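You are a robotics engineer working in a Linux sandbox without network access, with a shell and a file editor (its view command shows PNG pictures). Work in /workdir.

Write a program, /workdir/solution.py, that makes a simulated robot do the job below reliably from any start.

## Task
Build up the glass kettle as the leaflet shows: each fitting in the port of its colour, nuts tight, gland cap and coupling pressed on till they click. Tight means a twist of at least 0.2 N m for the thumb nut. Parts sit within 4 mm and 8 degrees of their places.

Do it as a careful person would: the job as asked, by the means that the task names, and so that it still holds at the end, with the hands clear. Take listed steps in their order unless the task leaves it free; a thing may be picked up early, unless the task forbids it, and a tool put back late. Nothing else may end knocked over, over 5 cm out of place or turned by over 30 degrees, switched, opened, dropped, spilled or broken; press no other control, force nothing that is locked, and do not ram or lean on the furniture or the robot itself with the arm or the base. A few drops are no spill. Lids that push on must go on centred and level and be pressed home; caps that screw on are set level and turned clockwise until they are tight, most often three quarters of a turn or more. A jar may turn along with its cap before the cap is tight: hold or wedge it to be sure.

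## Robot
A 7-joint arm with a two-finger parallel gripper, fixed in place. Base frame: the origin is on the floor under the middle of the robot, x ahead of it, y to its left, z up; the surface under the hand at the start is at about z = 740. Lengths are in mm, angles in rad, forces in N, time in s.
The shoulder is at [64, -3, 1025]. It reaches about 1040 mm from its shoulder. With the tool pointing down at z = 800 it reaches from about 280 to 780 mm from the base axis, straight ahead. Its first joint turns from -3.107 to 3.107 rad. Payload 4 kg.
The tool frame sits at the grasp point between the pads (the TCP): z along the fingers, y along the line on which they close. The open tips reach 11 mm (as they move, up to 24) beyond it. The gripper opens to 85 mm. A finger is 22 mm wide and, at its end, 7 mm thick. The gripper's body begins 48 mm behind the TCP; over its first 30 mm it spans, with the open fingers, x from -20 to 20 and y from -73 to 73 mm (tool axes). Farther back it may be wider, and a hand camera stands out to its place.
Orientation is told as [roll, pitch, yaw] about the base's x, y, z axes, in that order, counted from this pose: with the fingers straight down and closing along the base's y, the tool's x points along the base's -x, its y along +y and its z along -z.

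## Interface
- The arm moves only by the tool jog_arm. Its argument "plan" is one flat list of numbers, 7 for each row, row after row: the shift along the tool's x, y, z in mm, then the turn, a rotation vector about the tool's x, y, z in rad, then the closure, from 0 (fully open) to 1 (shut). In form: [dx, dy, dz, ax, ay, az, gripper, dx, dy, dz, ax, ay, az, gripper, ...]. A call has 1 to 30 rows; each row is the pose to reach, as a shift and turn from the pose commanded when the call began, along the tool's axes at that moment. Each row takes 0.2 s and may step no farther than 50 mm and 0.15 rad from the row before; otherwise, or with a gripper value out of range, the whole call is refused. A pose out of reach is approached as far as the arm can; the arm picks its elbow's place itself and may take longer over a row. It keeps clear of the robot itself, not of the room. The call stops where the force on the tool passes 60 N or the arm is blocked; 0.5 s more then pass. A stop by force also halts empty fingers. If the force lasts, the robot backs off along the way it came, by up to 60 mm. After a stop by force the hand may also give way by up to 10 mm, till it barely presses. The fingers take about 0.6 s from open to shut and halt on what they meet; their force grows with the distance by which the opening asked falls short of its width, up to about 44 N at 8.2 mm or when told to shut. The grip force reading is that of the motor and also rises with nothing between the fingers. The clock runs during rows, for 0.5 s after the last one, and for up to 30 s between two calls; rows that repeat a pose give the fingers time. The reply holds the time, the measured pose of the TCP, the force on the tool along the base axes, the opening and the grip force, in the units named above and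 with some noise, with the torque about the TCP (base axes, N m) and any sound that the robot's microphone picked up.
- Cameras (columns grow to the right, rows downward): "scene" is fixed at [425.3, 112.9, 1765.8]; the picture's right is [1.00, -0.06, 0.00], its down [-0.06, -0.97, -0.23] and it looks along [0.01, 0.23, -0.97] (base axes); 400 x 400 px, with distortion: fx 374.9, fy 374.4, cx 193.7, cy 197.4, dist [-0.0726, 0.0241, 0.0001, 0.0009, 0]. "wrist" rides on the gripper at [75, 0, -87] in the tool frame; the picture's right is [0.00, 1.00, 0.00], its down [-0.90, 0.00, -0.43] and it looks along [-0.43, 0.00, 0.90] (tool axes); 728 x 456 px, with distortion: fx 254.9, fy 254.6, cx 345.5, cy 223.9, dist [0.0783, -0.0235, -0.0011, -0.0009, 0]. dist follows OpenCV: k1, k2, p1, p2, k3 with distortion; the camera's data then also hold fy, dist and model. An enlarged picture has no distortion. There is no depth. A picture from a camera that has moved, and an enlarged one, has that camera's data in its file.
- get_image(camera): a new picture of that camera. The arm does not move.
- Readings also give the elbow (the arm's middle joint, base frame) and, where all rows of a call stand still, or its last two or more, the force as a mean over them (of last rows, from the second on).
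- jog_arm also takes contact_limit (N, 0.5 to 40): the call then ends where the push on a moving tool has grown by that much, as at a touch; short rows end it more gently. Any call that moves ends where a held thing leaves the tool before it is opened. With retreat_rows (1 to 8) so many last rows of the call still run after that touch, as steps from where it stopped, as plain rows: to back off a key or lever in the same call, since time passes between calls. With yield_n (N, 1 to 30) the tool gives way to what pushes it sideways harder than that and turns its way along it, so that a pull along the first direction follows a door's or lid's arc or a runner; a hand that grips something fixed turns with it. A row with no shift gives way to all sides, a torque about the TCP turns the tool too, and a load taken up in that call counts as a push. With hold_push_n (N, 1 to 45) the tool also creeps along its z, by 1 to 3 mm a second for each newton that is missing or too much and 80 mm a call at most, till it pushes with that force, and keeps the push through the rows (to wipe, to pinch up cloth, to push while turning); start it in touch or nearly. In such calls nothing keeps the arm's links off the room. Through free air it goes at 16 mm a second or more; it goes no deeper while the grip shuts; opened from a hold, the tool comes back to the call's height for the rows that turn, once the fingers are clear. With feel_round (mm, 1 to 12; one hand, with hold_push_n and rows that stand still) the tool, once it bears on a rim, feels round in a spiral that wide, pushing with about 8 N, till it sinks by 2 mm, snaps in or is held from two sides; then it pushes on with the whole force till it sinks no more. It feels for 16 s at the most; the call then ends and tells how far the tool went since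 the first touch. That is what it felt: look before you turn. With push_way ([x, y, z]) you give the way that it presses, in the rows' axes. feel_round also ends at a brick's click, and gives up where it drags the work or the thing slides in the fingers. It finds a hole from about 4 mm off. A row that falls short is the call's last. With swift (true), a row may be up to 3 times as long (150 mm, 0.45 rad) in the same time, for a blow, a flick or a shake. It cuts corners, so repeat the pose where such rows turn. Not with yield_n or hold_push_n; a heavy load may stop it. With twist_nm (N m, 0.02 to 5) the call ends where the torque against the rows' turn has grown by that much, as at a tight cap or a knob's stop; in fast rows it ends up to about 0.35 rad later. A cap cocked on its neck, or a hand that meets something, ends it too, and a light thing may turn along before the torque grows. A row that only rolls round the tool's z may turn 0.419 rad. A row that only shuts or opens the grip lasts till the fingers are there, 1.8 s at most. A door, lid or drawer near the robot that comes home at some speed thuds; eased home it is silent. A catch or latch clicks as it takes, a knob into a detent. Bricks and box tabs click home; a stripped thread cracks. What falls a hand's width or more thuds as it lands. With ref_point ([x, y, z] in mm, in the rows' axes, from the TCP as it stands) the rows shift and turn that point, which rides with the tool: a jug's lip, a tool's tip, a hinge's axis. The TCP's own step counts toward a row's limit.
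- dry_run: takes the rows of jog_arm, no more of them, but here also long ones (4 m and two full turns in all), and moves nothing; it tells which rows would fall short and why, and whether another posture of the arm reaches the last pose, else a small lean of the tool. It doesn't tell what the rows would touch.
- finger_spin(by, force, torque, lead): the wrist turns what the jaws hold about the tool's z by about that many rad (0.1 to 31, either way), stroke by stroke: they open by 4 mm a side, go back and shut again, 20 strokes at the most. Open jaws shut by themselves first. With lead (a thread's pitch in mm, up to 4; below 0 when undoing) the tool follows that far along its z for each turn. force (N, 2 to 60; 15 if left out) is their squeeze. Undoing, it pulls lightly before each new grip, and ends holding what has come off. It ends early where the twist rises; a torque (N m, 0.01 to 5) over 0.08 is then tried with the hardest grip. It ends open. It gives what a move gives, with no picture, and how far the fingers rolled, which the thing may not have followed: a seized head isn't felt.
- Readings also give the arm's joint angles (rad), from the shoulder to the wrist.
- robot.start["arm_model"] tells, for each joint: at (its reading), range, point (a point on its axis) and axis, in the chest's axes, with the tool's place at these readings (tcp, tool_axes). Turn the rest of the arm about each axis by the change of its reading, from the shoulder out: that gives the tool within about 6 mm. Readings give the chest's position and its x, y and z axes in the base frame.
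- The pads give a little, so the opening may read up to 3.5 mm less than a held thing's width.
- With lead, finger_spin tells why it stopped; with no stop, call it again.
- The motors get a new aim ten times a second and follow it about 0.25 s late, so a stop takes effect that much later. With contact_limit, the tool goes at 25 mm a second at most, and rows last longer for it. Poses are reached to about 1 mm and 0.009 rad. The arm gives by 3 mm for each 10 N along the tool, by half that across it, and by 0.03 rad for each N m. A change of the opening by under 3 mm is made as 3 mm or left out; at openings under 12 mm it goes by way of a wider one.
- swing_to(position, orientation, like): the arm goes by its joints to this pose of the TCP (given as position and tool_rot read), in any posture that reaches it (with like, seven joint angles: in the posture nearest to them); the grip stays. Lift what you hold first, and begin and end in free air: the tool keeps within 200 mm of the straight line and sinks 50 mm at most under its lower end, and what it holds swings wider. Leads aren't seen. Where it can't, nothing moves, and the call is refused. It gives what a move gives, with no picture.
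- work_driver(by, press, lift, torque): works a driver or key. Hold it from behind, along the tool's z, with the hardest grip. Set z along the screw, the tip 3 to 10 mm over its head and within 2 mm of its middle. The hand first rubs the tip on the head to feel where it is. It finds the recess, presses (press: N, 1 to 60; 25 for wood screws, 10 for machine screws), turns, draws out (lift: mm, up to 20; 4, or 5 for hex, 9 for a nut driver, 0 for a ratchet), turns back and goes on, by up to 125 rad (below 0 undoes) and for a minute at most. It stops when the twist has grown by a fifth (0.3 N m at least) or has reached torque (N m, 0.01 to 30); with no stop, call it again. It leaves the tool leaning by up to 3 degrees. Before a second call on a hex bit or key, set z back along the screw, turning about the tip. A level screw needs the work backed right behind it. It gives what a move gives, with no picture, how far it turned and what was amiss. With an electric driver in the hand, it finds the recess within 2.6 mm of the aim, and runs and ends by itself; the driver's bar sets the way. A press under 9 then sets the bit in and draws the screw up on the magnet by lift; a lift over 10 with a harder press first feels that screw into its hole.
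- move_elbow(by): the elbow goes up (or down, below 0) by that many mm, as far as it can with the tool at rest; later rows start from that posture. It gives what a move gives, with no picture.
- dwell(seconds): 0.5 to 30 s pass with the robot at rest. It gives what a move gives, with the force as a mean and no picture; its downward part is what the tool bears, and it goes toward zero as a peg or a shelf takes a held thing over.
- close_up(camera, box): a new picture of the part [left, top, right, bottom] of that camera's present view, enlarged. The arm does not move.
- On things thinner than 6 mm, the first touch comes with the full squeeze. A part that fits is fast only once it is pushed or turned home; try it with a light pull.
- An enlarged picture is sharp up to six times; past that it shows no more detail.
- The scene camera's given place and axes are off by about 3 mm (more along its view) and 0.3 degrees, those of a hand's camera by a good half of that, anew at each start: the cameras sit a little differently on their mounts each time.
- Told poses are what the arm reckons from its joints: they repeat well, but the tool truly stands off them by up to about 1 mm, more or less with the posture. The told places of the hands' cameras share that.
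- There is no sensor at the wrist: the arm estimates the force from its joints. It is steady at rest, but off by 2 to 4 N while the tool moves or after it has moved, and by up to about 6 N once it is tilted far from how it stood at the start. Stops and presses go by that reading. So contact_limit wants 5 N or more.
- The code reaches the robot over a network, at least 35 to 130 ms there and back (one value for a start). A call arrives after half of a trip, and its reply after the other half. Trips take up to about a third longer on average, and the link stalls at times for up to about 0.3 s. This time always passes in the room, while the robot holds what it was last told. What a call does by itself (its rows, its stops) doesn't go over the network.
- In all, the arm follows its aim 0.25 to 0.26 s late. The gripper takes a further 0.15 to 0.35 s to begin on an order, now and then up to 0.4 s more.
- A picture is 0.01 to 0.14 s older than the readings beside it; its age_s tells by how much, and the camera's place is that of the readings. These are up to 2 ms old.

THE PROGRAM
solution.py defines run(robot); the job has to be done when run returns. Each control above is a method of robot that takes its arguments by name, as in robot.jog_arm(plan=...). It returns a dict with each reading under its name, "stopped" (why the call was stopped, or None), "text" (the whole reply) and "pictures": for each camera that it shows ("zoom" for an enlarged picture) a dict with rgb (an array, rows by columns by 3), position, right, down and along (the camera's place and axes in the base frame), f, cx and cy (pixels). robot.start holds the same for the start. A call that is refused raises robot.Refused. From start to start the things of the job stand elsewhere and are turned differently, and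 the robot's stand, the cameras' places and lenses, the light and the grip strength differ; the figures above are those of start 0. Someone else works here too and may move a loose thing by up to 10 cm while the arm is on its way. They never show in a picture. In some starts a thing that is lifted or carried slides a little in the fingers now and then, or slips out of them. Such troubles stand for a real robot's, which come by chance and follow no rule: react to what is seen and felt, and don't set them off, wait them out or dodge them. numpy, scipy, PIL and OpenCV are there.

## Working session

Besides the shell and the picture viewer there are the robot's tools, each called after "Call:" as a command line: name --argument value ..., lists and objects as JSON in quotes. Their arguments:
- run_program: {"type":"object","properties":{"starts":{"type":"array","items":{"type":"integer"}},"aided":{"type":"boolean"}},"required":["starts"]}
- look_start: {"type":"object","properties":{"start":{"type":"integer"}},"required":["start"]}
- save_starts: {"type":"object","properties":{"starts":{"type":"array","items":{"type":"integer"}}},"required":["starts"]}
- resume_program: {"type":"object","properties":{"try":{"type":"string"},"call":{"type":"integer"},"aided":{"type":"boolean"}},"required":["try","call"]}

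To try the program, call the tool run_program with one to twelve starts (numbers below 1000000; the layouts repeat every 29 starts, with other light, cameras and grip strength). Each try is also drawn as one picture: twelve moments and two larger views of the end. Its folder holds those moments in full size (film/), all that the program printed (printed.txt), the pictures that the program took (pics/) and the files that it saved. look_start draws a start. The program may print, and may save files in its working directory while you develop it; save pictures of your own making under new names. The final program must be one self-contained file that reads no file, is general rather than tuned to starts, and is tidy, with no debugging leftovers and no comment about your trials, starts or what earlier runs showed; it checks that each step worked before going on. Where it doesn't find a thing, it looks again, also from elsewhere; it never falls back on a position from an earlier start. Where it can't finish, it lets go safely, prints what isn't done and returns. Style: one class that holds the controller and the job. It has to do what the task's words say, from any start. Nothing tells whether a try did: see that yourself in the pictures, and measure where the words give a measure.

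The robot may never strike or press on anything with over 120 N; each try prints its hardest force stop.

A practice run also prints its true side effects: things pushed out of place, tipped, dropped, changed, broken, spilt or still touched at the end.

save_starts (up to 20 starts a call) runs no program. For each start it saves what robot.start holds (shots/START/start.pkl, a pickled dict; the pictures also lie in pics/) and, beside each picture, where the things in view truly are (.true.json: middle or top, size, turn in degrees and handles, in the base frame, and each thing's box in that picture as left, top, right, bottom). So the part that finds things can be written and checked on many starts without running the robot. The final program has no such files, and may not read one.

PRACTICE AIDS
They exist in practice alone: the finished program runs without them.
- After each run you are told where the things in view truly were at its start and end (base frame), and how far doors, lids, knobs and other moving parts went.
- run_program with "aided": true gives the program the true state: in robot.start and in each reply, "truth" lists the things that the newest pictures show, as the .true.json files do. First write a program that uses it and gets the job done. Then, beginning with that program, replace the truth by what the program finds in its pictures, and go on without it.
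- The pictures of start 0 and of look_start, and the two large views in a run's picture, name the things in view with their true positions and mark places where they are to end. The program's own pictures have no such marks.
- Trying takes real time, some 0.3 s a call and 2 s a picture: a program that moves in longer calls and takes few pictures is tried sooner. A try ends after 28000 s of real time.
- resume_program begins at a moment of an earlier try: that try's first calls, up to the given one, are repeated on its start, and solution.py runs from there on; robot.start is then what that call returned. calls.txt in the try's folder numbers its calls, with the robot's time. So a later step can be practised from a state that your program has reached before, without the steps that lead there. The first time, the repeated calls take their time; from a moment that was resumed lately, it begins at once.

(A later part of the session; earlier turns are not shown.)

```bash
cd /workdir && cat dev/f_arm.py dev/g_look.py
```

```text
class KettleBuilder:
    """The arm's controller and the job."""

    def __init__(self, robot):
        self.robot = robot
        start = robot.start
        model, chest = start["arm_model"], np.array(start["chest position"])
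        self.zero = np.array(model["at"])
        self.limits = np.array(model["range"])
        self.joint_points = np.array(model["point"]) + chest
        self.joint_axes = unit(model["axis"])
        self.zero_tool = (np.array(model["tcp"]) + chest, np.array(model["tool_axes"]).T)
        self.base = self.joint_points[0] * [1, 1, 0]
        self.lens = start["pictures"]["wrist"]
        self.gains = balance_of([self.lens])
        self.mount = np.zeros(6)
        self.opening = OPEN
        self.held = None
        self.loose = {}
        self.fitted = {}
        self.missed = []
        self.setbacks = 0
        self.random = np.random.default_rng(0)
        self.scenery = np.zeros((0, 3))
        self.bare_spots = np.zeros((0, 3))
        self.note(start)

    # ------------------------------------------------------------ the arm

    def note(self, reply):
        """Takes in the readings of a reply; raises LookupError if the held part is gone."""
        self.tool = (np.array(reply["position"], float),
                     Rotation.from_euler("xyz", reply["tool_rot"]).as_matrix() @ TOOL_DOWN)
        self.joints = np.array(reply["joint angles"])
        self.width = reply["width"]
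        if self.held and ("left the tool" in (reply["stopped"] or "") or self.width < self.held["width"] - 4.5):
            name, self.held = self.held["name"], None
            self.missed.append((name, self.tool[0]))
            raise LookupError(f"the {name} slipped out of the fingers")
        return reply

    def jog(self, rows, **options):
        """Runs rows of shifts and turns; raises LookupError if the hand runs into something unawares."""
        closure = float(np.clip(1 - self.opening / OPEN, 0, 1))
        reply = self.note(self.robot.jog_arm(plan=[float(x) for row in rows for x in (*row, closure)], **options))
        if not options and reply["stopped"] and np.any(rows):
            if "force" in reply["stopped"] or "blocked" in reply["stopped"]:
                raise LookupError("the hand ran into something")
        return reply

    def forward(self, joints):
        """Tool poses, and the joints' points and axes, for rows of joint angles."""
        count = len(joints)
        shift, rotation = np.zeros((count, 3)), np.tile(np.eye(3), (count, 1, 1))
        points, axes = [], []
        for k, (point, axis) in enumerate(zip(self.joint_points, self.joint_axes)):
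            points.append(shift + rotation @ point)
            axes.append(rotation @ axis)
            rotation = rotation @ turn(np.outer(joints[:, k] - self.zero[k], axis))
            shift = points[-1] - rotation @ point
        return shift + rotation @ self.zero_tool[0], rotation @ self.zero_tool[1], np.stack(points, 1), np.stack(axes, 1)

    def solve(self, positions, rotations, joints, rounds=25):
        """Joint angles for tool poses, from a guess whose elbow swivel is kept, and how far they keep from trouble."""
        joints = np.array(joints, float)
        for _ in range(rounds):
            at, turned, points, axes = self.forward(joints)
            error = np.hstack([(positions - at) / 300, turn_of(rotations @ turned.transpose(0, 2, 1))])
            if np.abs(error).max() < 5e-4:
                break
            columns = np.concatenate([np.cross(axes, at[:, None] - points) / 300, axes], -1)
            columns[:, 2] = 0
            step = columns @ np.linalg.solve(columns.transpose(0, 2, 1) @ columns + 1e-3 * np.eye(6), error[..., None])
            joints += step[..., 0] / np.maximum(1, np.abs(step).max(1) / 0.6)
        margin = np.minimum(joints - self.limits[:, 0], self.limits[:, 1] - joints).min(1)
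        margin = np.minimum.reduce([margin, joints[:, 3] - 0.2, joints[:, 5] - 0.1, joints[:, 1] + 0.7])
        return joints, np.where(np.abs(error).max(1) < 3e-3, margin, -1.0)

    def postures(self, tools):
        """The elbow-up posture for each tool pose, and how awkward it is (infinite where there is none)."""
        positions, rotations = (np.array([tool[k] for tool in tools]) for k in (0, 1))
        guess = np.tile([0.0, 0.5, 0.0, 1.4, 0.0, 1.2, 0.0], (len(tools), 1))
        guess[:, 0] = azimuth((positions - WRIST_LENGTH * rotations[:, :, 2] - self.base).T)
        guess[:, 6] = wrap(azimuth(rotations[:, :, 0].T) - guess[:, 0])
        joints = self.solve(positions, rotations, guess)[0]
        flipped = wrap(joints[:, 5]) < 0
        joints[flipped] = (joints[flipped] + [0, 0, 0, 0, np.pi, 0, np.pi]) * [1, 1, 1, 1, 1, -1, 1]
        joints, margin = self.solve(positions, rotations, wrap(joints), 6)
        return joints, np.where(margin > 0.08, 4 * np.maximum(0.4 - margin, 0) + 0.1 * np.abs(joints[:, 4]), np.inf)

    def follow(self, tools, step=45.0, settle=0, **options):
        """Takes the tool through these poses; returns the last reply."""
        path = [self.tool]
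        for position, rotation in tools:
            last_position, last_rotation = path[-1]
            swing = turn_of(rotation @ last_rotation.T)
            count = int(max(np.linalg.norm(position - last_position) / step, np.linalg.norm(swing) / 0.135)) + 1
            path += [(last_position + (position - last_position) * k / count, turn(swing * k / count) @ last_rotation)
                     for k in range(1, count + 1)]
        path = path[1:] + path[-1:] * settle
        reference = self.tool
        while True:
            rows, path = path[:30], path[30:]
            shifts = [compose(inverse(reference), pose) for pose in rows]
            reply = self.jog([(*shift, *turn_of(rotation)) for shift, rotation in shifts], **options)
            if reply["stopped"] or not path:
                return reply
            reference = rows[-1]

    def move(self, tool, **options):
        return self.follow([tool], **options)

    def rise(self, height, **options):
        return self.move(above(self.tool, height), **options)

    def set_opening(self, opening):
        self.opening = float(np.clip(opening, 0, OPEN))
        return self.jog(np.zeros((1, 6)))

    def roll(self, angle, advance=0.0, **options):
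        """Turns the hand about its own axis, clockwise as seen from the wrist, and moves it along that axis."""
        shares = np.linspace(0, 1, int(abs(angle) / 0.4) + 2)[1:]
        return self.jog(np.outer(shares, (0, 0, advance, 0, 0, angle)), **options)

    def swing(self, tool, joints):
        try:
            self.note(self.robot.swing_to(
                position=tool[0].tolist(), like=joints.tolist(),
                orientation=Rotation.from_matrix(tool[1] @ TOOL_DOWN).as_euler("xyz").tolist()))
        except self.robot.Refused:
            return False
        return True

    def joint_path(self, first, last):
        """Tool poses along a straight line between two postures, spaced to fit the arm's rows."""
        positions, rotations = self.forward(np.linspace(first, last, 200))[:2]
        effort = np.maximum(np.linalg.norm(np.diff(positions, axis=0), axis=1) / 42,
                            np.linalg.norm(turn_of(rotations[1:] @ rotations[:-1].transpose(0, 2, 1)), axis=1) / 0.115)
        effort = np.r_[0, np.cumsum(effort)]
        picks = np.searchsorted(effort, np.linspace(0, effort[-1], int(effort[-1]) + 2)[1:-1])
        return [(positions[k], rotations[k]) for k in picks]

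    def parts(self, *but):
        """Shapes and poses of the kettle and of the parts that aren't in the hand."""
        return [(shape_of(name), pose) for name, pose in {**self.fitted, **self.loose}.items() if name not in but]

    def obstacles(self, *but):
        return np.vstack([self.scenery] + [placed(pose, surface_of(shape)) for shape, pose in self.parts(*but)])

    def room_at(self, tool, points):
        """How far the hand and what it holds would keep from these points and the table."""
        room = clearance(tool, hand_boxes(self.opening + 9), points)
        if self.held:
            room = min(room, clearance(compose(tool, self.held["pose"]), box_of(shape_of(self.held["name"])), points))
        return room

    def raised(self, tool, joints, height):
        """A pose that the arm reaches at some height over a tool pose, or as nearly over it as can be."""
        outward = (tool[0] - WRIST_LENGTH * tool[1][:, 2] - self.base) * [1, 1, 0]
        pull = unit(outward) * np.sign(450 - np.linalg.norm(outward))
        positions = tool[0] + max(height - tool[0][2], 0) * UP + np.arange(0, 300, 20)[:, None] * pull
        postures, margin = self.solve(positions, np.tile(tool[1], (15, 1, 1)), np.tile(joints, (15, 1)))
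        best = np.argmax(margin > 0.03)
        return (positions[best], tool[1]), postures[best]

    def travel(self, tool):
        """Takes the hand to a pose, over everything that stands in its way."""
        joints, points = self.postures([tool])[0][0], self.obstacles()
        for height in np.arange(min(self.tool[0][2], tool[0][2]), TABLE_Z + 600, 35):
            (first, start), (last, end) = self.raised(self.tool, self.joints, height), self.raised(tool, joints, height)
            path = [first] + self.joint_path(start, end) + [last]
            if all(self.room_at(pose, points) > 25 for pose in path):
                break
        if np.abs(end - start).max() < 0.5:
            return self.follow(path + [tool], settle=1)
        self.move(first)
        line = unit(last[0] - first[0])
        stray = max(np.linalg.norm(np.cross(pose[0] - first[0], line)) for pose in path)
        if stray > 180 or not self.swing(last, end):
            self.follow(path[1:])
            if np.abs(self.joints - end).max() > 0.3:
                self.swing(last, end)
        return self.move(tool, settle=1)

    def easiest(self, tools, room=10.0):
        """Of these tool poses, the one with room round it that the arm takes most easily."""
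        if not tools:
            return None
        joints, cost = self.postures(tools)
        cost += 0.25 * np.abs(joints - self.joints).max(1)
        points = self.obstacles()
        return next((tools[k] for k in np.argsort(cost)
                     if np.isfinite(cost[k]) and self.room_at(tools[k], points) > room), None)

    # ------------------------------------------------------------ the camera

    def camera_at(self, tool):
        eye, axes = compose(tool, (CAMERA_AT, camera_axes()))
        return {"eye": eye, "axes": axes, "f": self.lens["f"], "centre": np.array([self.lens["cx"], self.lens["cy"]])}

    def picture(self, points, border=0.0, tiles=1):
        """An enlarged picture from the hand's camera that shows these points and so many mm round them."""
        pixels, depth = project(self.camera_at(self.tool), np.atleast_2d(points))
        size = np.array(self.lens["rgb"].shape[1::-1], float)
        pad = (border * self.lens["f"] / depth)[:, None]
        low, high = (pixels - pad).min(0), (pixels + pad).max(0)
        half = size / 2 * np.clip(((high - low) / size).max(), 1 / 6, 1)
        corner, tile = np.clip((low + high) / 2, half, size - half) - half, 2 * half / tiles
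        pictures = []
        for place in itertools.product(range(tiles), repeat=2):
            box = np.clip(corner + tile * np.add(place, [[-0.02], [1.02]]), 0, size).round().astype(int)
            pictures.append(self.robot.close_up(camera="wrist", box=box.ravel().tolist())["pictures"]["zoom"])
        return make_view(joined(pictures) if tiles > 1 else pictures[0], self.gains, self.mount, self.width)

    def viewpoints(self, eye, target):
        """Tool poses that put the camera at eye and see the target clear of the fingers."""
        sight = unit(target - eye)
        tools = []
        for yaw in np.arange(16) * np.pi / 8:
            for clear in (0.2, 0.45):
                rotation = frame(sight, -heading(yaw)) @ turn([0, CAMERA_LEAN - clear, 0])
                if rotation[2, 2] < -0.45:
                    tools.append((eye - rotation @ CAMERA_AT, rotation))
        return tools

    def look_from(self, eye, target, border, tiles=1):
        """A picture of a target from an eye point, or from as near to it as the arm gets."""
        outward = unit((eye - self.base) * [1, 1, 0])
        for pull in np.arange(0, 300, 35) * np.sign(520 - (eye - self.base) @ outward):
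            tool = self.easiest(self.viewpoints(eye + pull * outward, target), room=30)
            if tool:
                self.travel(tool)
                return [self.picture(target, border, tiles)]
        return []

    def step_aside(self, tool):
        """Takes the hand to a little above and aside of a pose, for a second line of sight."""
        sideways = azimuth(tool[1][:, 1])
        for height in (40, 90, 140):
            for angles in ((0, np.pi), (np.pi / 2, -np.pi / 2, 0.8, -0.8, 2.3, -2.3)):
                aside = self.easiest([(tool[0] + height * UP + 70 * heading(sideways + a), tool[1]) for a in angles], 20)
                if aside:
                    return self.travel(aside)

    def two_views(self, tool, points, border):
        """Pictures from a little aside of a tool pose and from the pose itself, where the hand stays."""
        views = [self.picture(points, border)] if self.step_aside(tool) else []
        self.travel(tool)
        return views + [self.picture(points, border)]

    def look_down_on(self, points, border):
        """Two pictures of something on the kettle, with the hand upright and clear of all that is fitted."""
        top = max(placed(pose, UP * length_of(shape_of(name)))[2] for name, pose in self.fitted.items())
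        middle = points.mean(0)
        over = np.r_[middle[:2], max(top + 50, points[:, 2].max() + 85)]
        return self.two_views((over, tool_down(azimuth(over - self.base) + np.pi)), points, border)

    # ------------------------------------------------------------ finding and measuring

    def find_kettle(self):
        """Finds the kettle and learns from it how the hand's camera sits on its mount."""
        pictures = self.robot.start["pictures"]
        views = [make_view(pictures["wrist"], self.gains, self.mount, OPEN)]
        for aside in (-0.9, 0.9, 0.0):
            scene = pictures["scene"]
            for centre in find_flange(views + [make_view(scene, balance_of([scene]))])[:2]:
                if self.calibrate(centre):
                    return
            self.travel((self.base + 400 * heading(aside) + (TABLE_Z + 380) * UP, tool_down(aside + np.pi)))
            pictures = self.robot.get_image(camera="scene")["pictures"]
            views.append(make_view(self.robot.get_image(camera="wrist")["pictures"]["wrist"], self.gains, self.mount, OPEN))
        raise RuntimeError("the kettle isn't to be found")

    def calibrate(self, centre):
        outward = azimuth(centre - self.base)
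        over = self.easiest([(centre + 300 * UP, tool_down(outward + np.pi))])
        if not over:
            return False
        self.travel(over)
        views = [self.picture(centre + 100 * UP, 115)]
        pose = (centre, turn(UP * (outward - np.pi / 2)))
        pose = fit("kettle", pose, views, [10, 10, 0.5, 0.001, 0.001, 0.001], search=20, reach=3)[0]
        pose, support = max((fit("kettle", rolled(pose, angle), views, [1, 1, 0.5, 0.001, 0.001, 0.1], reach=4)
                             for angle in np.radians(np.arange(-54, 60, 6))), key=lambda result: result[1])
        if support < 0.4:
            return False
        pose, views = (np.r_[pose[0][:2], TABLE_Z], pose[1]), []
        for roll in (0.0, -2.0, 2.0):
            over = (pose[0] + 270 * UP, tool_down(outward + np.pi + roll))
            self.travel(over)
            views.append(self.picture(pose[0] + 100 * UP, 105))
            self.rise(-90, settle=1)
            views.append(self.picture(pose[0] + 100 * UP, 95))
            self.rise(90)
        for reach in (5.0, 1.5):
            pose, support = fit("kettle", pose, views, [5, 5, 0.02, 0.003, 0.003, 0.03], reach=reach, mount=self.mount,
                                about=np.zeros(3))
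        self.fitted["kettle"] = pose
        return support > 0.4

    def survey(self):
        """Looks over the whole bench for the loose parts and for what else stands there."""
        kettle, close, wide = self.fitted["kettle"], [], []
        for row, y in enumerate((-220, -50, 120)):
            for x in (-300, -100, 100, 300)[::(-1) ** row]:
                target = placed(kettle, [0.85 * x, 0.8 * y, 0])
                eye = placed(kettle, [x, y, 440]) + 45 * (self.setbacks > 0) * heading(2.4 * self.setbacks)
                close += self.look_from(eye, target, 205, tiles=2)
                wide.append(self.picture(target, 2000))
        self.loose = {}
        self.identify(close, grid_round(placed(kettle, [0, -10, 0]), kettle[1], 420, 300, 2.5))
        grid = grid_round(kettle[0], kettle[1], 650, 450, 3.0)
        heights, bare = height_map(close + wide, grid, self.parts())
        self.scenery = points_of(heights, grid)
        rows, columns = np.nonzero(ndimage.binary_erosion(bare, iterations=8)[::8, ::8])
        self.bare_spots = grid_points(grid, 8 * rows, 8 * columns, 0 * rows)

    def candidates(self, views, grid):
        """The shapes and poses that the views suggest for the parts that are unaccounted for."""
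        wanted = [shape_of(name) for name in JOB if name not in self.fitted and name not in self.loose]
        marks = find_marks(views, grid, [shape for shape in MARKS if shape in wanted], np.arange(6.0, 140.0, 6.0))
        known, candidates = self.parts(), []
        for shape in marks:
            found, count = sightings(shape, marks[shape], views, self.fitted["kettle"], known), wanted.count(shape)
            bar = found[:count][-1][0] - 0.4 if found else 0.0
            found = [(merit, pose) for merit, pose in found[:count + 7] if merit > max(bar, 0.7)]
            known += [(shape, pose) for merit, pose in found[:count] if merit > 1.35 or len(found) <= count]
            candidates += [(shape, pose) for _, pose in found]
        return candidates

    def identify(self, views, grid):
        """Looks closely at what the views suggest, from where they were taken, and notes the parts that are there."""
        candidates = [(shape, pose, views_of(middle_of(shape, pose), views, self.fitted["kettle"], 3), [])
                      for shape, pose in self.candidates([dict(view) for view in views], grid)]
        for view in views[::-1]:
            due = [entry for entry in candidates if any(view is other for other in entry[2])]
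            if due:
                self.travel(view["tool"])
            for shape, pose, _, enlarged in due:
                enlarged.append(self.picture(placed(pose, surface_of(shape)), 20))
        for shape in MARKS:
            misses = np.array([point for name, point in self.missed if shape_of(name) == shape]).reshape(-1, 3)
            found = [self.judge(shape, pose, [dict(view) for view in enlarged])
                     for other, pose, _, enlarged in candidates if other == shape and len(enlarged) > 1]
            found = [(merit + 0.15 * (tilt_of(pose) < 0.1)
                      - 0.15 * (np.linalg.norm(misses - middle_of(shape, pose), axis=1) < 15).sum(), pose)
                     for merit, pose in found]
            for merit, pose in sorted(found, key=lambda entry: -entry[0]):
                names = [name for name in JOB if shape_of(name) == shape and name not in {**self.fitted, **self.loose}]
                mark = placed(pose, MARKS[shape][0] * UP)
                if names and merit > 0.8 - 0.05 * self.setbacks and all(depth_in(*part, mark) < -1 for part in self.parts()):
                    self.loose[names[0]] = pose
                    self.scenery = self.scenery[depth_in(shape, pose, self.scenery) < -12]

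    def look_for(self, name):
        """Looks for a part round where it was last missed, and failing that all over the bench."""
        places = [point for missed, point in self.missed if missed == name]
        if places:
            centre, views = np.r_[places[-1][:2], TABLE_Z], []
            for angle in azimuth(centre - self.base) + np.pi / 4 * np.array([1, 3, 5, 7]) + 0.4 * len(places):
                views += self.look_from(centre + 110 * heading(angle) + 400 * UP, centre, 190)
            self.identify(views, grid_round(centre, np.eye(3), 190, 190, 2.5))
        if name not in self.loose:
            self.survey()
        if name not in self.loose:
            raise LookupError(f"the {name} isn't to be found")

    def measure(self, name, pose, views, slack=4.0, sink=None, tilt=0.0005, roll=0.002, within=None):
        """The pose of a part that stands about here, and the share of its edges that the views bear out.

        The part may be off by slack across its axis and by sink along it; within names what it is a piece of.
        """
        shape, others = shape_of(name), self.parts(name, within)
        if self.held:
            others.append((shape_of(self.held["name"]), compose(self.tool, self.held["pose"])))
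        others = [other for other in others if np.linalg.norm(other[1][0] - pose[0]) < 250]
        spread = [slack, slack, sink or slack, tilt, tilt, roll]
        pose = fit(shape, pose, views, spread, search=1.5 * max(spread), reach=2.5, finest=1.0, others=others, axes=pose[1])[0]
        return fit(shape, pose, views, spread, reach=1.0, finest=0.5, others=others, axes=pose[1])

    def judge(self, name, pose, views):
        """How well the views bear out a loose part at about this pose, and its measured pose."""
        shape = shape_of(name)
        if tilt_of(pose) < 0.1 and shape != "ring":
            pose = self.measure(name, standing(pose), views, slack=5.0, roll=0.05)[0]
        else:
            pose = self.measure(name, pose, views, slack=5.0, tilt=0.05)[0]
        merit = np.mean([resemblance(shape, pose, view) for view in views])
        sunk = min(lowest_point(shape, pose[0], pose[1][:, 2]) + 1.0, 0.0)
        sight = views[-1]["eye"] - middle_of(shape, pose)
        return merit, (pose[0] - sunk * sight / sight[2], pose[1])

    def measure_loose(self, name, views):
        """Measures a loose part closely; raises LookupError if the views don't show it where it was."""
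        merit, pose = self.judge(name, self.loose[name], views)
        if merit < 0.7:
            self.miss(name)
            raise LookupError(f"the {name} isn't where it was")
        self.loose[name] = pose

    def miss(self, name):
        self.missed.append((name, middle_of(shape_of(name), self.loose.pop(name))))

    def measure_shaft(self, views, slack, sink=0.05):
        """Notes how the stirrer leans, from the top of its shaft; returns the top's pose and its support."""
        stirrer = self.fitted["stirrer"]
        top, support = self.measure("shaft", (placed(stirrer, SHAFT_FOOT * UP), stirrer[1]), views, slack, sink,
                                    within="stirrer")
        if support > 0.35:
            self.fitted["stirrer"] = (stirrer[0], frame(top[0] - stirrer[0]))
        return top, support

    def measure_held(self):
        """Notes how the part lies in the fingers, from a new picture."""
        shape, pose = shape_of(self.held["name"]), compose(self.tool, self.held["pose"])
        points = placed(pose, surface_of(shape))
        view = self.picture(np.vstack([points, pose[0] - 15 * UP]), 20)
        pose, pads = compose(self.tool, self.held["pose"]), placed(self.tool, UP * (finger_reach(self.width) - 8))
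        about, closing = placed(inverse(pose), pads), self.tool[1][:, 1]

        def fit_from(start, spread, depth_axis):
            for search, reach, finest in ((2.5, 1.5, 0.8), (0.0, 0.8, 0.4)):
                start, support = fit(shape, start, [view], spread, search, reach, finest, about=about,
                                     axes=frame(depth_axis, closing))
            return start, support

        swing = 0.01 if shape in SLIM + ("ring", "plate") else 0.001
        sight = np.cross(closing, np.cross(middle_of(shape, pose) - view["eye"], closing))
        best, support = fit_from(pose, [0.3, 1.2, 0.03, swing, 0.001, 0.001], sight)
        if support < 0.3 or np.linalg.norm(placed(best, about) - pads) > 1.8:
            down = unit(np.cross(closing, np.cross(-UP, closing)))
            tries = []
            for drop, angle in itertools.product((0, 4, 8, 12, 17), (0, 0.1, -0.1, 0.22, -0.22, 0.36, -0.36)):
                axes = turn(angle * closing) @ pose[1]
                tries.append(fit_from((pads + drop * down - axes @ about, axes),
                                      [0.3, 1.5 if shape in SLIM else 0.05, 2.0, 0.03, 0.001, 0.001], down))
            slid, slid_support = max(tries, key=lambda result: result[1])
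            if slid_support > support + 0.03:
                best, support = slid, slid_support
        if support < 0.2:
            raise LookupError(f"the {self.held['name']} lies askew in the fingers")
        self.held["pose"] = compose(inverse(self.tool), best)
```

```bash
cd /workdir && cat dev/h_job.py
```

```text
    # ------------------------------------------------------------ planning a grip

    def seat_of(self, name):
        """The pose in which a part is fitted."""
        host, place = JOB[name][:2]
        return placed(self.fitted[host], place), self.fitted["kettle"][1]

    def hindrance(self, tool, width, points):
        """The drawback of coming down to a pose with the open hand, for want of room, and the opening to have."""
        shut = hand_boxes(width)
        if height_of(tool, shut) > 1.5 and height_of(tool, shut[8:]) > 8:
            local = (points - tool[0]) @ tool[1]
            for opening, drawback in ((width + 22, 0.0), (width + 14, 0.1), (width + 8, 0.4)):
                boxes = hand_boxes(opening)
                gap, body = gap_between(boxes, local), gap_between(boxes[8:], local)
                if body < 4:
                    break
                if gap > (0.5 if drawback > 0.1 else 2.5):
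                    if any(gap_between(boxes, local - height * tool[1][2]) < 0.5 for height in (20, 45)):
                        continue
                    return drawback + 0.3 / gap + 3 / body, opening
        return np.inf, OPEN

    def plan(self, name, goals, way, ignoring=None):
        """The best grip that takes a loose part to one of the goals from so far above it, or None."""
        shape, pose, points = shape_of(name), self.loose[name], self.obstacles(name, ignoring)
        start = np.arctan2(pose[1][2, 1], pose[1][2, 0]) if abs(pose[1][2, 2]) < 0.95 else 0.0
        rolls = [(roll, rolled(pose, roll)) for roll in start + np.arange(24) * np.pi / 12]
        choices = []
        for grip in grips_of(shape):
            if compose(goals[0], grip["tool"])[1][2, 2] < 0.05:
                boxes, tools = hand_boxes(grip["width"]), [(roll, compose(at, grip["tool"])) for roll, at in rolls]
                choices += [(grip, roll, tool) for roll, tool in tools if tool[1][2, 2] < -0.3 and height_of(tool, boxes) > 1.5]
        if not choices:
            return None
        costs = self.awkwardness([tool for _, _, tool in choices], 60)
        costs += [grip["drawback"] + abs(tool[1][2, 1]) + 0.3 * (1 + tool[1][2, 2]) for grip, _, tool in choices]
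        costs += self.random.uniform(0, 0.2 * self.setbacks, len(costs))
        best, endings = {"cost": np.inf}, {}
        for k in np.argsort(costs):
            grip, roll, tool = choices[k]
            if costs[k] + 0.25 >= best["cost"]:
                break
            key = (id(grip), roll * (name == "plate"))
            if key in endings and costs[k] + endings[key][0] >= best["cost"]:
                continue
            hindrance, opening = self.hindrance(tool, grip["width"], points)
            if costs[k] + hindrance >= best["cost"]:
                continue
            if key not in endings:
                endings[key] = self.ending(grip, [rolled(goal, key[1]) for goal in goals], way, points)
            cost = costs[k] + hindrance + endings[key][0]
            if cost < best["cost"]:
                best = {"cost": cost, "on": compose(rolled((np.zeros(3), np.eye(3)), roll), grip["tool"]),
                        "width": grip["width"], "opening": opening, **endings[key][1]}
        return best if "on" in best else None

    def awkwardness(self, tools, height):
        """How awkward each tool pose and the one so far above it are for the arm."""
        return self.postures(tools + [above(tool, height) for tool in tools])[1].reshape(2, -1).mean(0)

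    def ending(self, grip, goals, way, points):
        """The drawback and the details of the best way to bring a part in this grip to one of the goals."""
        tools = [compose(goal, grip["tool"]) for goal in goals]
        costs = self.awkwardness(tools, way + 70) + self.random.uniform(0, 0.2 * self.setbacks, len(tools))
        best = (np.inf, {})
        for short in (0, 4, 8, 12) if way > 20 and grip["lean"] else (0,):
            for k in np.argsort(costs):
                if costs[k] + 0.04 * short + 0.1 >= best[0]:
                    break
                hindrance, opening = self.hindrance(above(tools[k], short), grip["width"], points)
                if costs[k] + 0.04 * short + hindrance < best[0]:
                    best = (costs[k] + 0.04 * short + hindrance,
                            {"goal": goals[k], "end": tools[k], "short": short, "release": opening})
        return best

    def plan_fitting(self, name, ignoring=None):
        seats = [rolled(self.seat_of(name), angle) for angle in np.arange(1 if name == "plate" else 24) * np.pi / 12]
        return self.plan(name, seats, JOB[name][2], ignoring)

    def plan_laying(self, name):
        """A plan that lays a loose part on a free spot within easy reach, or None."""
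        shape, points = shape_of(name), np.vstack([self.obstacles(name), self.loose[name][0]])
        spots = self.bare_spots[np.linalg.norm(self.bare_spots - self.fitted["kettle"][0], axis=1) < 330]
        room = cKDTree(points[:, :2]).query(spots[:, :2])[0]
        merit = np.minimum(room, 110) - 0.4 * np.maximum(np.abs(np.linalg.norm((spots - self.base)[:, :2], axis=1) - 500) - 80, 0)
        for lying in (True,) if shape in SLIM else (False, True):
            for spot in spots[np.argsort(-merit)[:20:5]]:
                goals = [resting_pose(shape, spot, direction, lying) for direction in np.arange(16) * np.pi / 8]
                goals = [goal for goal in goals if gap_between(box_of(shape), placed(inverse(goal), points)) > 12]
                plan = goals and self.plan(name, goals, 0)
                if plan:
                    return plan

    def lying_on(self, name):
        """The loose parts that lie on this one or stand within it."""
        own = placed(self.loose[name], surface_of(shape_of(name)))
        if name == "ring":
            own = np.vstack([own, (own + self.loose[name][0]) / 2, self.loose[name][0]])
        tree, others = cKDTree(own[:, :2]), []
        for other, pose in self.loose.items():
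            points = placed(pose, surface_of(shape_of(other)))
            distance, nearest = tree.query(points[:, :2])
            close = distance < 3
            if other != name and close.sum() > 3 and np.mean(points[close, 2] - own[nearest[close], 2]) > 3:
                others.append(other)
        return others

    # ------------------------------------------------------------ taking and laying down

    def take(self, name, plan):
        """Measures a loose part closely and picks it up."""
        expected = self.loose[name]
        self.opening = plan["opening"]
        outline = placed(expected, surface_of(shape_of(name)))
        self.measure_loose(name, self.two_views(above(compose(expected, plan["on"]), 65), outline, 20))
        pose = self.loose[name]
        tool = compose(pose, plan["on"])
        lift = max(1.6 - height_of(tool, hand_boxes(plan["width"])), 0)
        tool = above(tool, lift)
        hindrance, opening = self.hindrance(tool, plan["width"] - 2, self.obstacles(name))
        if lift > 2 or not np.isfinite(hindrance):
            raise LookupError(f"the {name} needs another grip")
        self.opening = opening + 2
        self.move(above(tool, 40))
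        self.lower(above(tool, 8), tool)
        if self.tool[0][2] > tool[0][2] + 3:
            self.miss(name)
            raise LookupError(f"the fingers can't get round the {name}")
        self.set_opening(plan["width"] - 9)
        if not -4 < self.width - plan["width"] < 2.5:
            self.miss(name)
            raise LookupError(f"the fingers missed the {name}")
        origin, axes = compose(inverse(self.tool), self.loose.pop(name))
        planned = inverse(plan["on"])
        axes = frame(axes[:, 2] * [1, 0, 1], axes[:, 0])
        self.held = {"name": name, "pose": (np.array([origin[0], planned[0][1], origin[2]]), axes), "width": self.width,
                     "from": pose, "opening": opening + 2}
        self.rise(40, step=10)

    def lower(self, *tools):
        """Takes the hand down through these poses until it bears on something."""
        for tool in tools:
            while self.tool[0][2] > tool[0][2] + 1:
                before = self.tool[0][2]
                if not self.move(tool, step=5 if before > tool[0][2] + 14 else 2.5, contact_limit=7.0)["stopped"]:
                    break
                if before - self.tool[0][2] < 2:
                    return

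    def tool_for(self, goal, near, keyed=False):
        """The tool's pose that puts the held part at a goal; unless that is keyed, turned about like the one near."""
        axes = goal[1] if keyed else frame(goal[1][:, 2], (near[1] @ self.held["pose"][1])[:, 0])
        return compose((goal[0], axes), inverse(self.held["pose"]))

    def let_go(self, opening):
        """Opens the fingers and draws them back."""
        self.held = None
        self.set_opening(opening)
        self.move((placed(self.tool, -35 * UP), self.tool[1]), step=10)

    def lay_down(self, goal, near, opening):
        """Lays the held part down at a pose on the bench."""
        tool = self.tool_for(goal, near)
        self.travel(above(tool, 45))
        self.lower(above(tool, 8), above(tool, -2))
        self.loose[self.held["name"]] = compose(self.tool, self.held["pose"])
        self.let_go(opening)

    def lay_aside(self, name):
        """Moves a loose part to a free spot; returns whether there was a way to."""
        plan = self.plan_laying(name)
        if plan:
            self.take(name, plan)
            self.lay_down(plan["goal"], plan["end"], plan["release"])
        return bool(plan)

    def make_way_for(self, name):
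        """Helps a part that no grip takes to its seat: moves it, or a neighbour, or looks at it anew."""
        if self.lay_aside(name):
            return
        middle = middle_of(shape_of(name), self.loose[name])
        distances = {other: np.linalg.norm(middle_of(shape_of(other), pose) - middle) for other, pose in self.loose.items()}
        for other in sorted(distances, key=distances.get)[1:4]:
            if self.plan_fitting(name, ignoring=other) and self.lay_aside(other):
                return
        self.scenery = self.scenery[np.linalg.norm(self.scenery - middle, axis=1) > 15 * self.setbacks]
        self.miss(name)
        raise LookupError(f"there is no way to take the {name}")

    # ------------------------------------------------------------ fitting

    def line_up(self, name, plan):
        """Brings the held part over its seat and measures both.

        Returns the seat, and how far aside of it the way in begins.
        """
        shape, (host, place, way, _) = shape_of(name), JOB[name]
        seat, views = self.seat_of(name), []
        if self.step_aside(above(plan["end"], way + 28)):
            views.append(self.picture(seat[0] + way * UP, 100 if host == "kettle" and shape != "nut" else 60))
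            self.measure_held()
        self.travel(above(self.tool_for(seat, plan["end"], shape == "plate"), way + 28))
        if not views:
            self.measure_held()
        views.append(self.picture(seat[0] + way * UP, 100 if host == "kettle" and shape != "nut" else 60))
        if shape == "nut":
            seat, support = self.measure("stud", seat, views, 1.5, 0.05, within="kettle")
        elif shape == "coupling":
            seat, support = self.measure_shaft(views, 2.0)
        else:
            pose, support = self.measure(host, self.fitted[host], views, 2.0, 0.5)
            seat = (placed(pose, place), pose[1] if shape == "plate" else seat[1])
        if support < 0.2:
            raise LookupError(f"the {host} isn't where it was")
        if shape == "gland":
            self.measure_shaft(views, 4.0)
        entry = placed(self.fitted["stirrer"], 180 * UP) if shape in ("plate", "gland") else seat[0]
        return standing(seat), (entry - seat[0]) * [1, 1, 0]

    def insert(self, name, plan):
        """Lowers the held part into its seat, feeling for the way in if it catches; returns whether it got there."""
        way, rest = JOB[name][2:]
        seat, aside = self.line_up(name, plan)
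        tool, end = self.tool_for(seat, plan["end"], name == "plate"), rest + plan["short"]
        entry = (tool[0] + aside, tool[1])
        path = [above(entry, way + 3), above(entry, way - 6), above(tool, max(way - 16, end)), above(tool, end + 6),
                above(tool, end if plan["short"] else end - 5)]
        self.move(above(entry, way + 12))
        for feeling in (False, True, True):
            if feeling:
                self.jog(np.zeros((1, 6)), hold_push_n=16.0, feel_round=4.0, push_way=(-self.tool[1][2]).tolist())
            if self.tool[0][2] > tool[0][2] + end + 3:
                self.lower(*path)
            if self.tool[0][2] < tool[0][2] + end + 3:
                return True
        self.rise(way + 20 - self.tool[0][2] + tool[0][2], step=8)
        return False

    def press(self, name, forces):
        """Presses on a fitted part with the finger tips, harder and harder until it snaps; returns whether it did."""
        top = placed(self.fitted[name], length_of(name) * UP)
        self.opening = 13.0 if name in ("gland", "cap") else 0.0
        points, yaw = self.obstacles(name, "stirrer"), azimuth(top - self.base) + np.pi
        tools = [(top + finger_reach(self.opening) * UP, tool_down(yaw + angle)) for angle in np.linspace(-1.6, 1.6, 13)]
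        costs = self.awkwardness(tools, 50) + [3 / max(self.room_at(above(tool, -5), points), 0.1) for tool in tools]
        tool = tools[np.argmin(costs + 0.05 * np.abs(np.arange(13) - 6))]
        self.travel(above(tool, 40))
        self.lower(above(tool, 26), above(tool, 5), above(tool, -8))
        for force in forces:
            if force > 45:
                reply = self.jog([(0, 0, 0.3 * (force - 45), 0, 0, 0)] * 3, contact_limit=20.0)
            else:
                reply = self.jog(np.zeros((5, 6)), hold_push_n=force)
            if reply.get("heard"):
                break
        self.rise(55, step=10)
        return bool(reply.get("heard"))

    def check(self, name, height=0.0):
        """Measures a part that should stand so high over its seat; returns by how much more it stands, or None."""
        shape, seat = shape_of(name), self.seat_of(name)
        expected = above(seat, height)
        outline = placed(expected, surface_of(shape))
        views = self.look_down_on(outline[outline[:, 2] > self.fitted["kettle"][0][2] + 95], 20)
        if shape == "stirrer":
            self.fitted[name] = seat
            top, support = self.measure_shaft(views, 11.0, 0.5)
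            return top[0][2] - seat[0][2] - SHAFT_FOOT if support > 0.35 else None
        tilt = 0.03 if shape in ("ring", "plate", "funnel", "condenser") else 0.0005
        pose, support = self.measure(name, expected, views, 2.0, 6.0, tilt)
        if support < 0.35 or np.linalg.norm((pose[0] - seat[0])[:2]) > 3.5 or tilt_of(pose) > 0.06:
            return None
        self.fitted[name] = pose
        if shape == "plate":
            self.fitted["stirrer"] = self.seat_of("stirrer")
            self.measure_shaft(views, 5.0)
        return pose[0][2] - expected[0][2]

    def fit_part(self, name):
        """Makes one attempt to get a part into its seat, or clears the way for one; returns whether the part sits."""
        if name not in self.loose:
            self.look_for(name)
        if any(self.lay_aside(other) for other in self.lying_on(name)):
            return False
        plan = self.plan_fitting(name)
        if not plan:
            self.make_way_for(name)
            return False
        self.take(name, plan)
        if not (self.insert(name, plan) or self.insert(name, plan)):
            raise LookupError(f"the {name} doesn't go in")
        self.fitted[name] = compose(self.tool, self.held["pose"])
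        self.let_go(plan["release"])
        if name in SNAPPING and self.press(name, (15.0, 25.0, 35.0, 45.0, 53.0)):
            self.fitted[name] = self.seat_of(name)
            self.check(name)
            return True
        height = JOB[name][3] * (name in NUTS)
        proud = self.check(name, height)
        if proud is not None and proud > 2.5 and name not in ("ring", "stirrer", "plate") + NUTS:
            self.press(name, (15.0, 25.0, 35.0, 45.0, 53.0) if name in SNAPPING else (12.0, 20.0))
            proud = self.check(name)
        if proud is None or abs(proud) > 3:
            raise LookupError(f"the {name} doesn't sit in its place")
        return True

    def screw(self, name, most, twist):
        """Turns a nut clockwise by at most an angle; returns whether it resisted a fresh stroke with this twist (N m)."""
        foot, lowest = self.fitted[name][0], self.seat_of(name)[0][2]
        self.opening = 36.0
        tool = (foot + 29.5 * UP, tool_down(azimuth(foot - self.base) + np.pi))
        self.travel(above(tool, 30))
        self.lower(tool)
        tight = False
        while most > 0.3 and not tight:
            self.roll(self.joints[6] - 2.0)
            self.move((foot + 29.5 * UP, frame(-UP, self.tool[1][:, 0])))
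            self.set_opening(15)
            if abs(self.width - 25.5) > 3:
                raise RuntimeError(f"the {name} isn't on its stud")
            angle, before = min(max(most, 2.0), 4.0), self.tool[1]
            lead = min(THREAD_PITCH / (2 * np.pi), max(foot[2] - lowest, 0) / angle)
            if self.roll(angle, lead * angle, twist_nm=twist)["stopped"]:
                angle = wrap(turn_of(before.T @ self.tool[1])[2] - 2) + 2
                tight = angle < 1.5
            foot, most = foot - lead * angle * UP, most - angle
            self.set_opening(36)
        self.fitted[name] = (foot, self.fitted[name][1])
        self.rise(35, step=15)
        return tight

    def tighten_nuts(self):
        """Runs all nuts down onto the plate, then tightens them in turn, twice round."""
        for name in NUTS:
            left = self.fitted[name][0][2] - self.seat_of(name)[0][2]
            self.screw(name, (left - 0.6) / THREAD_PITCH * 2 * np.pi, 0.5)
        for most in (16.0, 4.0):
            for name in NUTS:
                if not (self.screw(name, most, 0.3) or self.screw(name, 12.0, 0.22)):
                    raise RuntimeError(f"the {name} doesn't come tight")
        for name in NUTS:
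            proud = self.check(name)
            if proud is None or proud > 2.5:
                raise RuntimeError(f"the {name} isn't down on the plate")

    # ------------------------------------------------------------ the job

    def recover(self):
        """After a setback: puts back what the hand holds, and draws it clear."""
        if self.held:
            self.lay_down(self.held["from"], compose(self.held["from"], inverse(self.held["pose"])), self.held["opening"])
        else:
            self.set_opening(max(self.width + 8, 40))
            self.rise(40, contact_limit=15.0)

    def complete(self, name):
        """Fits a part, trying again after setbacks."""
        self.setbacks, troubled = 0, False
        for _ in range(10):
            try:
                if troubled:
                    self.recover()
                troubled = False
                if self.fit_part(name):
                    return
            except LookupError as setback:
                print(f"Trying again: {setback}.")
                self.setbacks, troubled = self.setbacks + 1, True
                if name in self.fitted:
                    self.loose[name] = self.fitted.pop(name)
        raise RuntimeError(f"the {name} can't be fitted")

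    def build(self):
        try:
            self.find_kettle()
            self.survey()
            for name in JOB:
                self.complete(name)
                if name == NUTS[-1]:
                    self.tighten_nuts()
            print("The kettle is built up.")
        except (RuntimeError, LookupError, self.robot.Refused) as trouble:
            print(f"Stopped: {trouble}. Not fitted: {', '.join(name for name in JOB if name not in self.fitted)}.")
            with contextlib.suppress(LookupError, self.robot.Refused):
                self.recover()
        self.rise(60, contact_limit=15.0)
```

```bash
cd /workdir && cat dev/devhooks.py dev/x5.py dev/dbg.py dev/t15.py truth.py; cat L S; ls runs | head -80; df -h . | tail -1
```

```text
import pickle, time
_LOG = open("log.txt", "w")
np.set_printoptions(suppress=True, linewidth=250, precision=2)
_T0 = time.time()
def log(*a):
    _LOG.write(" ".join(map(str, a)) + "\n"); _LOG.flush()
class _Spy:
    def __init__(s, r):
        s.r, s.start, s.Refused, s.n, s.clock = r, r.start, r.Refused, 0, 0
    def __getattr__(s, name):
        def call(**kw):
            s.n += 1
            try:
                r = getattr(s.r, name)(**kw)
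            except s.r.Refused as e:
                log("  #%d" % s.n, name, "REFUSED", e); raise
            s.clock = r.get("clock", s.clock)
            if name == "close_up":
                log("  #%d pic" % s.n, kw["box"]); return r
            if name == "get_image": return r
            extra = {k: v for k, v in r.items() if k not in ("clock", "position", "tool_rot", "contact_force", "ft_torque", "width", "grasp_force", "joint angles", "elbow", "chest position", "chest axes", "text", "stopped", "pictures", "truth", "joints allow a turn about the tool's z of", "mean force") and not k.startswith("stopped in")}
            opts = {k: v for k, v in kw.items() if k not in ("plan", "position", "orientation", "like")}
            log("  #%d t%.0f r%.0f" % (s.n, s.clock, time.time() - _T0), name[:5], len(kw.get("plan", [])) // 7, opts or "", "p", r.get("position"), r.get("tool_rot"), "f", r.get("contact_force"), "tz", r.get("ft_torque")[2], "w", r.get("width"), r.get("grasp_force"), "q3 %.1f" % r["joint angles"][2], (r["stopped"] or "").replace("the force on the tool changed by as much as was asked; the commanded pose now lies on the row's line, as far along as the tool got", "TOUCH"), extra or "")
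            return r
        return call
def keep(name, view):
    v = {k: view[k] for k in ("gains", "f", "width", "centre", "eye", "axes", "tool") if k in view}
    v["jpg"] = cv2.imencode(".jpg", np.clip(view["rgb"], 0, 255).astype(np.uint8), [cv2.IMWRITE_JPEG_QUALITY, 97, cv2.IMWRITE_JPEG_SAMPLING_FACTOR, cv2.IMWRITE_JPEG_SAMPLING_FACTOR_444])[1]
    pickle.dump(v, open(name + ".pkl", "wb"))
import base64, zlib
def rv(R): return np.degrees(turn_of(R))
def dpose(a, b): return "d %s tilt %.1f" % (b[0] - a[0], np.degrees(angle_between(a[1][:, 2], b[1][:, 2])))
def save(k, tag):
    d = {a: b for a, b in k.__dict__.items() if a not in ("robot", "_last")}; d["lens"] = dict(d["lens"], rgb=np.zeros(d["lens"]["rgb"].shape, np.uint8))
    d["scenery"] = np.float32(d["scenery"]); pickle.dump((k.robot.n, d), open("state_%03d_%s.pkl" % (k.robot.n, tag.replace(" ", "")), "wb"))
    log("== state", k.robot.n, tag)
def begin(robot):
    robot = _Spy(robot)
    if _STATE is None: return KettleBuilder(robot)
    k = KettleBuilder.__new__(KettleBuilder); robot.n, d = pickle.loads(zlib.decompress(base64.b64decode(_STATE)))
    k.__dict__.update(d); k.robot = robot
    if "position" in robot.start: k.note(robot.start)
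    return k
_print = print
def print(*a):
    import sys, traceback
    log("!!", *a); _print(*a)
    if sys.exc_info()[0] not in (None, LookupError, RuntimeError): log(traceback.format_exc())
def _wrap(name, after):
    f = getattr(KettleBuilder, name, None)
    if f is None: return
    def g(self, *a, **kw):
        t = time.process_time(); held = self.held and dict(self.held); r = f(self, *a, **kw); after(self, r, held, time.process_time() - t, *a, **kw); return r
    setattr(KettleBuilder, name, g)
def _pic(k, v, held, t, *a, **kw):
    keep("v%03d" % k.robot.n, v); v["n"] = k.robot.n; k._last = v
def _fits(shape, pose, views):
    pickle.dump((shape, pose, [v.get("n") for v in views]), open("fit%03d_%s.pkl" % (views[-1].get("n", 0), shape), "wb"))
def _like(shape, pose, views):
    return likeness(shape, pose[0][None], pose[1][None, :, 2], views)[0]
def _meas(k, r, held, t, name, pose, views, *a, **kw):
    K = k.fitted["kettle"]
    log("MEASURE", views[-1].get("n"), name, dpose(pose, r[0]), "rel", placed(inverse(K), r[0][0]), "tiltabs %.1f" % np.degrees(tilt_of(r[0])), "support %.2f" % r[1], "like %.2f" % _like(shape_of(name), r[0], views)); _fits(shape_of(name), r[0], views)
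def _held(k, r, held, t, *a, **kw):
    pose = compose(k.tool, k.held["pose"]); sh = shape_of(held["name"]); g = placed(inverse(held["pose"]), UP * 16)
    sup = fit(sh, pose, [k._last], [1e-3] * 3 + [1e-5] * 3, 0, 0.4, 0.4)[1]
    log("HELD", k._last["n"], held["name"], placed(k.held["pose"], g) - UP * 16, rv(k.held["pose"][1] @ held["pose"][1].T), "support %.2f cpu %.1f" % (sup, t)); _fits(sh, pose, [k._last])
def _plan(k, r, held, t, name, *a, **kw):
    log("PLAN", name, r and "cost %.2f on %s lean %.0f pickz %.2f open %.0f rel %.0f short %d" % (r["cost"], r["on"][0], np.degrees(np.arccos(-r["on"][1][2, 2])), (k.loose[name][1] @ r["on"][1])[2, 2], r["opening"], r["release"], r["short"]), "cpu %.1f" % t)
def _ident(k, r, held, t, *a, **kw):
    log("IDENT cpu %.0f" % t, {n: (middle_of(shape_of(n), p).round().astype(int).tolist(), int(np.degrees(tilt_of(p)))) for n, p in k.loose.items()})
def _ins(k, r, held, t, name, plan):
    log("INSERT", name, r, compose(k.tool, k.held["pose"])[0] - k.seat_of(name)[0])
_wrap("picture", _pic); _wrap("measure", _meas); _wrap("measure_held", _held); _wrap("plan", _plan); _wrap("identify", _ident); _wrap("insert", _ins)
def _judge(k, r, held, t, name, pose, views):
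    log("JUDGE", name, [v["n"] for v in views], middle_of(shape_of(name), r[1]).round(), "tilt %.0f" % np.degrees(tilt_of(r[1])), "merit %.2f" % r[0])
    with open("judged.pkl", "ab") as f: pickle.dump((name, pose, [v["n"] for v in views], r), f)
_wrap("judge", _judge)
_wrap("candidates", lambda k, r, h, t, *a: log("CANDS cpu %.0f" % t, len(r)))
_wrap("check", lambda k, r, h, t, name, *a: log("CHECK", name, r and round(r, 2)))
_wrap("screw", lambda k, r, h, t, name, *a: log("SCREW", name, a, r))
_wrap("press", lambda k, r, h, t, name, *a: log("PRESS", name, r))
_wrap("lying_on", lambda k, r, h, t, name: r and log("LYING ON", name, r))
_wrap("complete", lambda k, r, h, t, name: save(k, name))
_wrap("tighten_nuts", lambda k, r, h, t: save(k, "tight"))
_wrap("survey", lambda k, r, h, t: (log("SURVEY cpu %.0f" % t, len(k.scenery), len(k.bare_spots)), save(k, "survey")))
_wrap("find_kettle", lambda k, r, h, t: log("KETTLE", k.fitted["kettle"][0], rv(k.fitted["kettle"][1]), k.mount * [1, 1, 1, 1e3, 1e3, 1e3]))

def run(robot):
    k = begin(robot)
    if _STATE is not None:
        k.find_kettle = k.survey = lambda: k.__dict__.pop("survey" if "find_kettle" not in k.__dict__ else "find_kettle")
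        done, complete, tighten = set(k.fitted), k.complete, k.tighten_nuts
        KettleBuilder.complete = lambda s, name: None if name in done else complete(name)
        if "gland" in done or k.fitted.get("nut 3", (UP * 1e4,))[0][2] < k.seat_of("nut 3")[0][2] + 2: KettleBuilder.tighten_nuts = lambda s: None
    try:
        k.build()
    except Exception:
        import traceback; log(traceback.format_exc()); raise
    import resource; log("END clock", k.robot.clock, "cpu", time.process_time(), "mem", resource.getrusage(resource.RUSAGE_SELF).ru_maxrss // 1000)
import sys,glob,pickle,time
sys.path.insert(0,'/workdir')
exec(''.join(open(f).read() for f in sorted(glob.glob('/workdir/dev/[a-e]_*.py'))))
from zm import zm
from truth import truth,bench
def draw(view,items,pts=True):
    im=u8(view).copy()
    for shape,pose in items:
        e=edges_of(shape,pose,view)
        if e is None: continue
        px=edge_pixels(e,pose,view)[0]; off,m,sc=nearest_edges(e,pose,view,0.7)
        for u,ok in zip(px,(m>0.3)&(np.abs(off)<0.45+.7*sc)):
            cv2.circle(im,tuple((u*16).astype(int)),12,(0,255,255) if ok else (255,0,255),-1,cv2.LINE_AA,4)
    return im
def load(f): return pickle.load(open(f,'rb'))
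np.set_printoptions(suppress=True,linewidth=200,precision=3)
def lv(f):
    v=load(f); v['rgb']=cv2.imdecode(v.pop('jpg'),1); v.setdefault('gains',np.ones(3,np.float32)); v['name']=f.split('/')[-1][:-4]; return v
def judged(run):
    J=[]
    with open(run+'/judged.pkl','rb') as f:
        while True:
            try: J.append(pickle.load(f))
            except EOFError: return J
def lvs(pat): return [lv(f) for f in sorted(glob.glob('/workdir/'+pat))]
def u8(v): return np.clip(v['rgb']*v['gains'],0,255).astype(np.uint8)
NAMES={'paddle stirrer':'stirrer','seal ring':'ring','head plate':'plate','stirrer gland':'gland','thermometer pocket':'pocket','stem thermometer':'thermometer','dropping funnel':'funnel','funnel stopper':'stopper','coil condenser':'condenser','vacuum nozzle':'nozzle','gland cap':'cap','stirrer coupling':'coupling','thumb nut':'nut','glass kettle':'kettle'}
def crop(v,shape,pose,im=None,size=360,pad=12):
    im=draw(v,[(shape,pose)]) if im is None else im
    F=SHAPES[shape]; r=(np.hypot(F[:,0],F[:,1])+F[:,[2,4]].max(1)).max()
    px,d=project(v,placed(pose,[[0,0,0],[0,0,length_of(shape)]])); h=np.abs(px[0]-px[1]).max()/2+(r+pad)*v['f']/d.min(); c=px.mean(0)
    k=size/2/h; return cv2.warpAffine(im,np.array([[k,0,size/2-k*c[0]],[0,k,size/2-k*c[1]]]),(size,size),flags=cv2.INTER_CUBIC)
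def survey_data(s,run='010'):
    K=load(f'/workdir/runs/{run}_start{s}/kettle.pkl'); vs=lvs(f'runs/{run}_start{s}/v*_survey.pkl'); ks=lvs(f'runs/{run}_start{s}/v*_kettle.pkl')
    o,yaw,R,z=bench(s); mount=np.zeros(6)
    for v in ks: remount(v,mount)
    pose,sup=fit('kettle',(np.r_[o,740],turn(UP*np.radians(yaw))),ks[:3],[5,5,.02,.003,.003,.03],reach=5,mount=mount)
    for v in vs+ks: remount(v,mount)
    return pose,vs,ks
exec(open('/workdir/dev/dbg.py').read())
def measure(shape,pose,views,slack=5.,tilt=.05):
    spread=[slack,slack,slack,tilt,tilt,.002]
    pose=fit(shape,pose,views,spread,search=1.5*slack,reach=2.5,finest=1.0,axes=pose[1])[0]
    return fit(shape,pose,views,spread,reach=1.0,finest=.5,axes=pose[1])
ims=[]
for s in (29,30,31,33,37,42):
    run=f'/workdir/runs/024_start{s}'; J=judged(run)
    for T in truth(s%29):
        nm=NAMES.get(T['name'])
        if nm not in sys.argv[1:]: continue
        for j in [j for j in J if j[0]==nm and np.linalg.norm(middle_of(nm,j[3][1])-T['centre'])<15][:2]:
            vs=[lv(f'{run}/v{n:03d}.pkl') for n in j[2]]
            p,sup=measure(nm,j[1],vs)
            print(s,nm,j[2],'old',(middle_of(nm,j[3][1])-T['centre']).round(1),'%.1f'%(np.degrees(tilt_of(j[3][1]))-T['tilt']),'new',(middle_of(nm,p)-T['centre']).round(1),'%.1f'%(np.degrees(tilt_of(p))-T['tilt']),'sup %.2f merit %.2f -> %.2f'%(sup,j[3][0],np.mean([resemblance(nm,p,v) for v in vs])))
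            ims.append(crop(vs[-1],nm,p,size=440,pad=-5))
zm(ims[:12],cols=4,scale=1)
import json,pickle,numpy as np
def truth(s):
    out={}
    for c in ['scene','wrist']:
        d=json.load(open(f'/workdir/shots/{s}/pics/000_{c}.true.json'))
        for t in d['things']:
            key=(t['name'],tuple(t['centre']))
            out[key]=t
    return list(out.values())
def bench(s):
    T=truth(s); g={t['name']:t for t in T}
    yaw=g['funnel stopper']['yaw']
    a=np.radians(yaw);R=np.array([[np.cos(a),-np.sin(a)],[np.sin(a),np.cos(a)]])
    o=np.mean([np.array(g[n]['centre'][:2])-R@p for n,p in [('funnel stopper',[256,-183]),('vacuum nozzle',[256,-63]),('stirrer gland',[-256,-41])]],0)
    return o,yaw,R,g['funnel stopper']['centre'][2]-39
#!/bin/bash
# L RUN [grep-args]: condensed log
grep -v " pic " runs/$1*/log.txt | sed -E 's/np\.(float64|int64)\(([^)]*)\)/\2/g; s/array//g; s/ r[0-9]+ / /; s/jog_a/j/; s/, /,/g' | cut -c1-${W:-210}
#!/bin/bash
# S RUN [from-regex [to-regex]]: events only
W=${W:-170} ./L $1 | sed -n "/${2:-SURVEY}/,/${3:-ENDX}/p" | grep -E "PLAN|MEAS|HELD|INSERT|CHECK|SCREW|PRESS|!!|Trace|END|SURVEY|KETTLE|state|JUDGE|LYING|stopped in.*(force|block|left|short)|heard" | sed -E 's/ +/ /g'
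003_start0
004_start0
005_start0
006_start0
007_start0
007_start1
007_start2
008_start0
009_start0
010_start0
010_start13
010_start17
010_start19
010_start2
010_start21
010_start22
010_start27
010_start3
010_start4
010_start8
010_start9
011_start0
012_start0
013_start0
014_start0
015_start0
016_start0
017_start0
018_start0
019_start0
020_start0
021_start0
022_start13
022_start2
022_start8
023_start13
023_start2
023_start8
024_start29
024_start30
024_start31
024_start33
024_start37
024_start42
025_start58
025_start59
025_start60
025_start61
025_start62
025_start63
025_start64
025_start65
025_start66
025_start67
/dev/vda        252G  2.6G   79G   4% /
```

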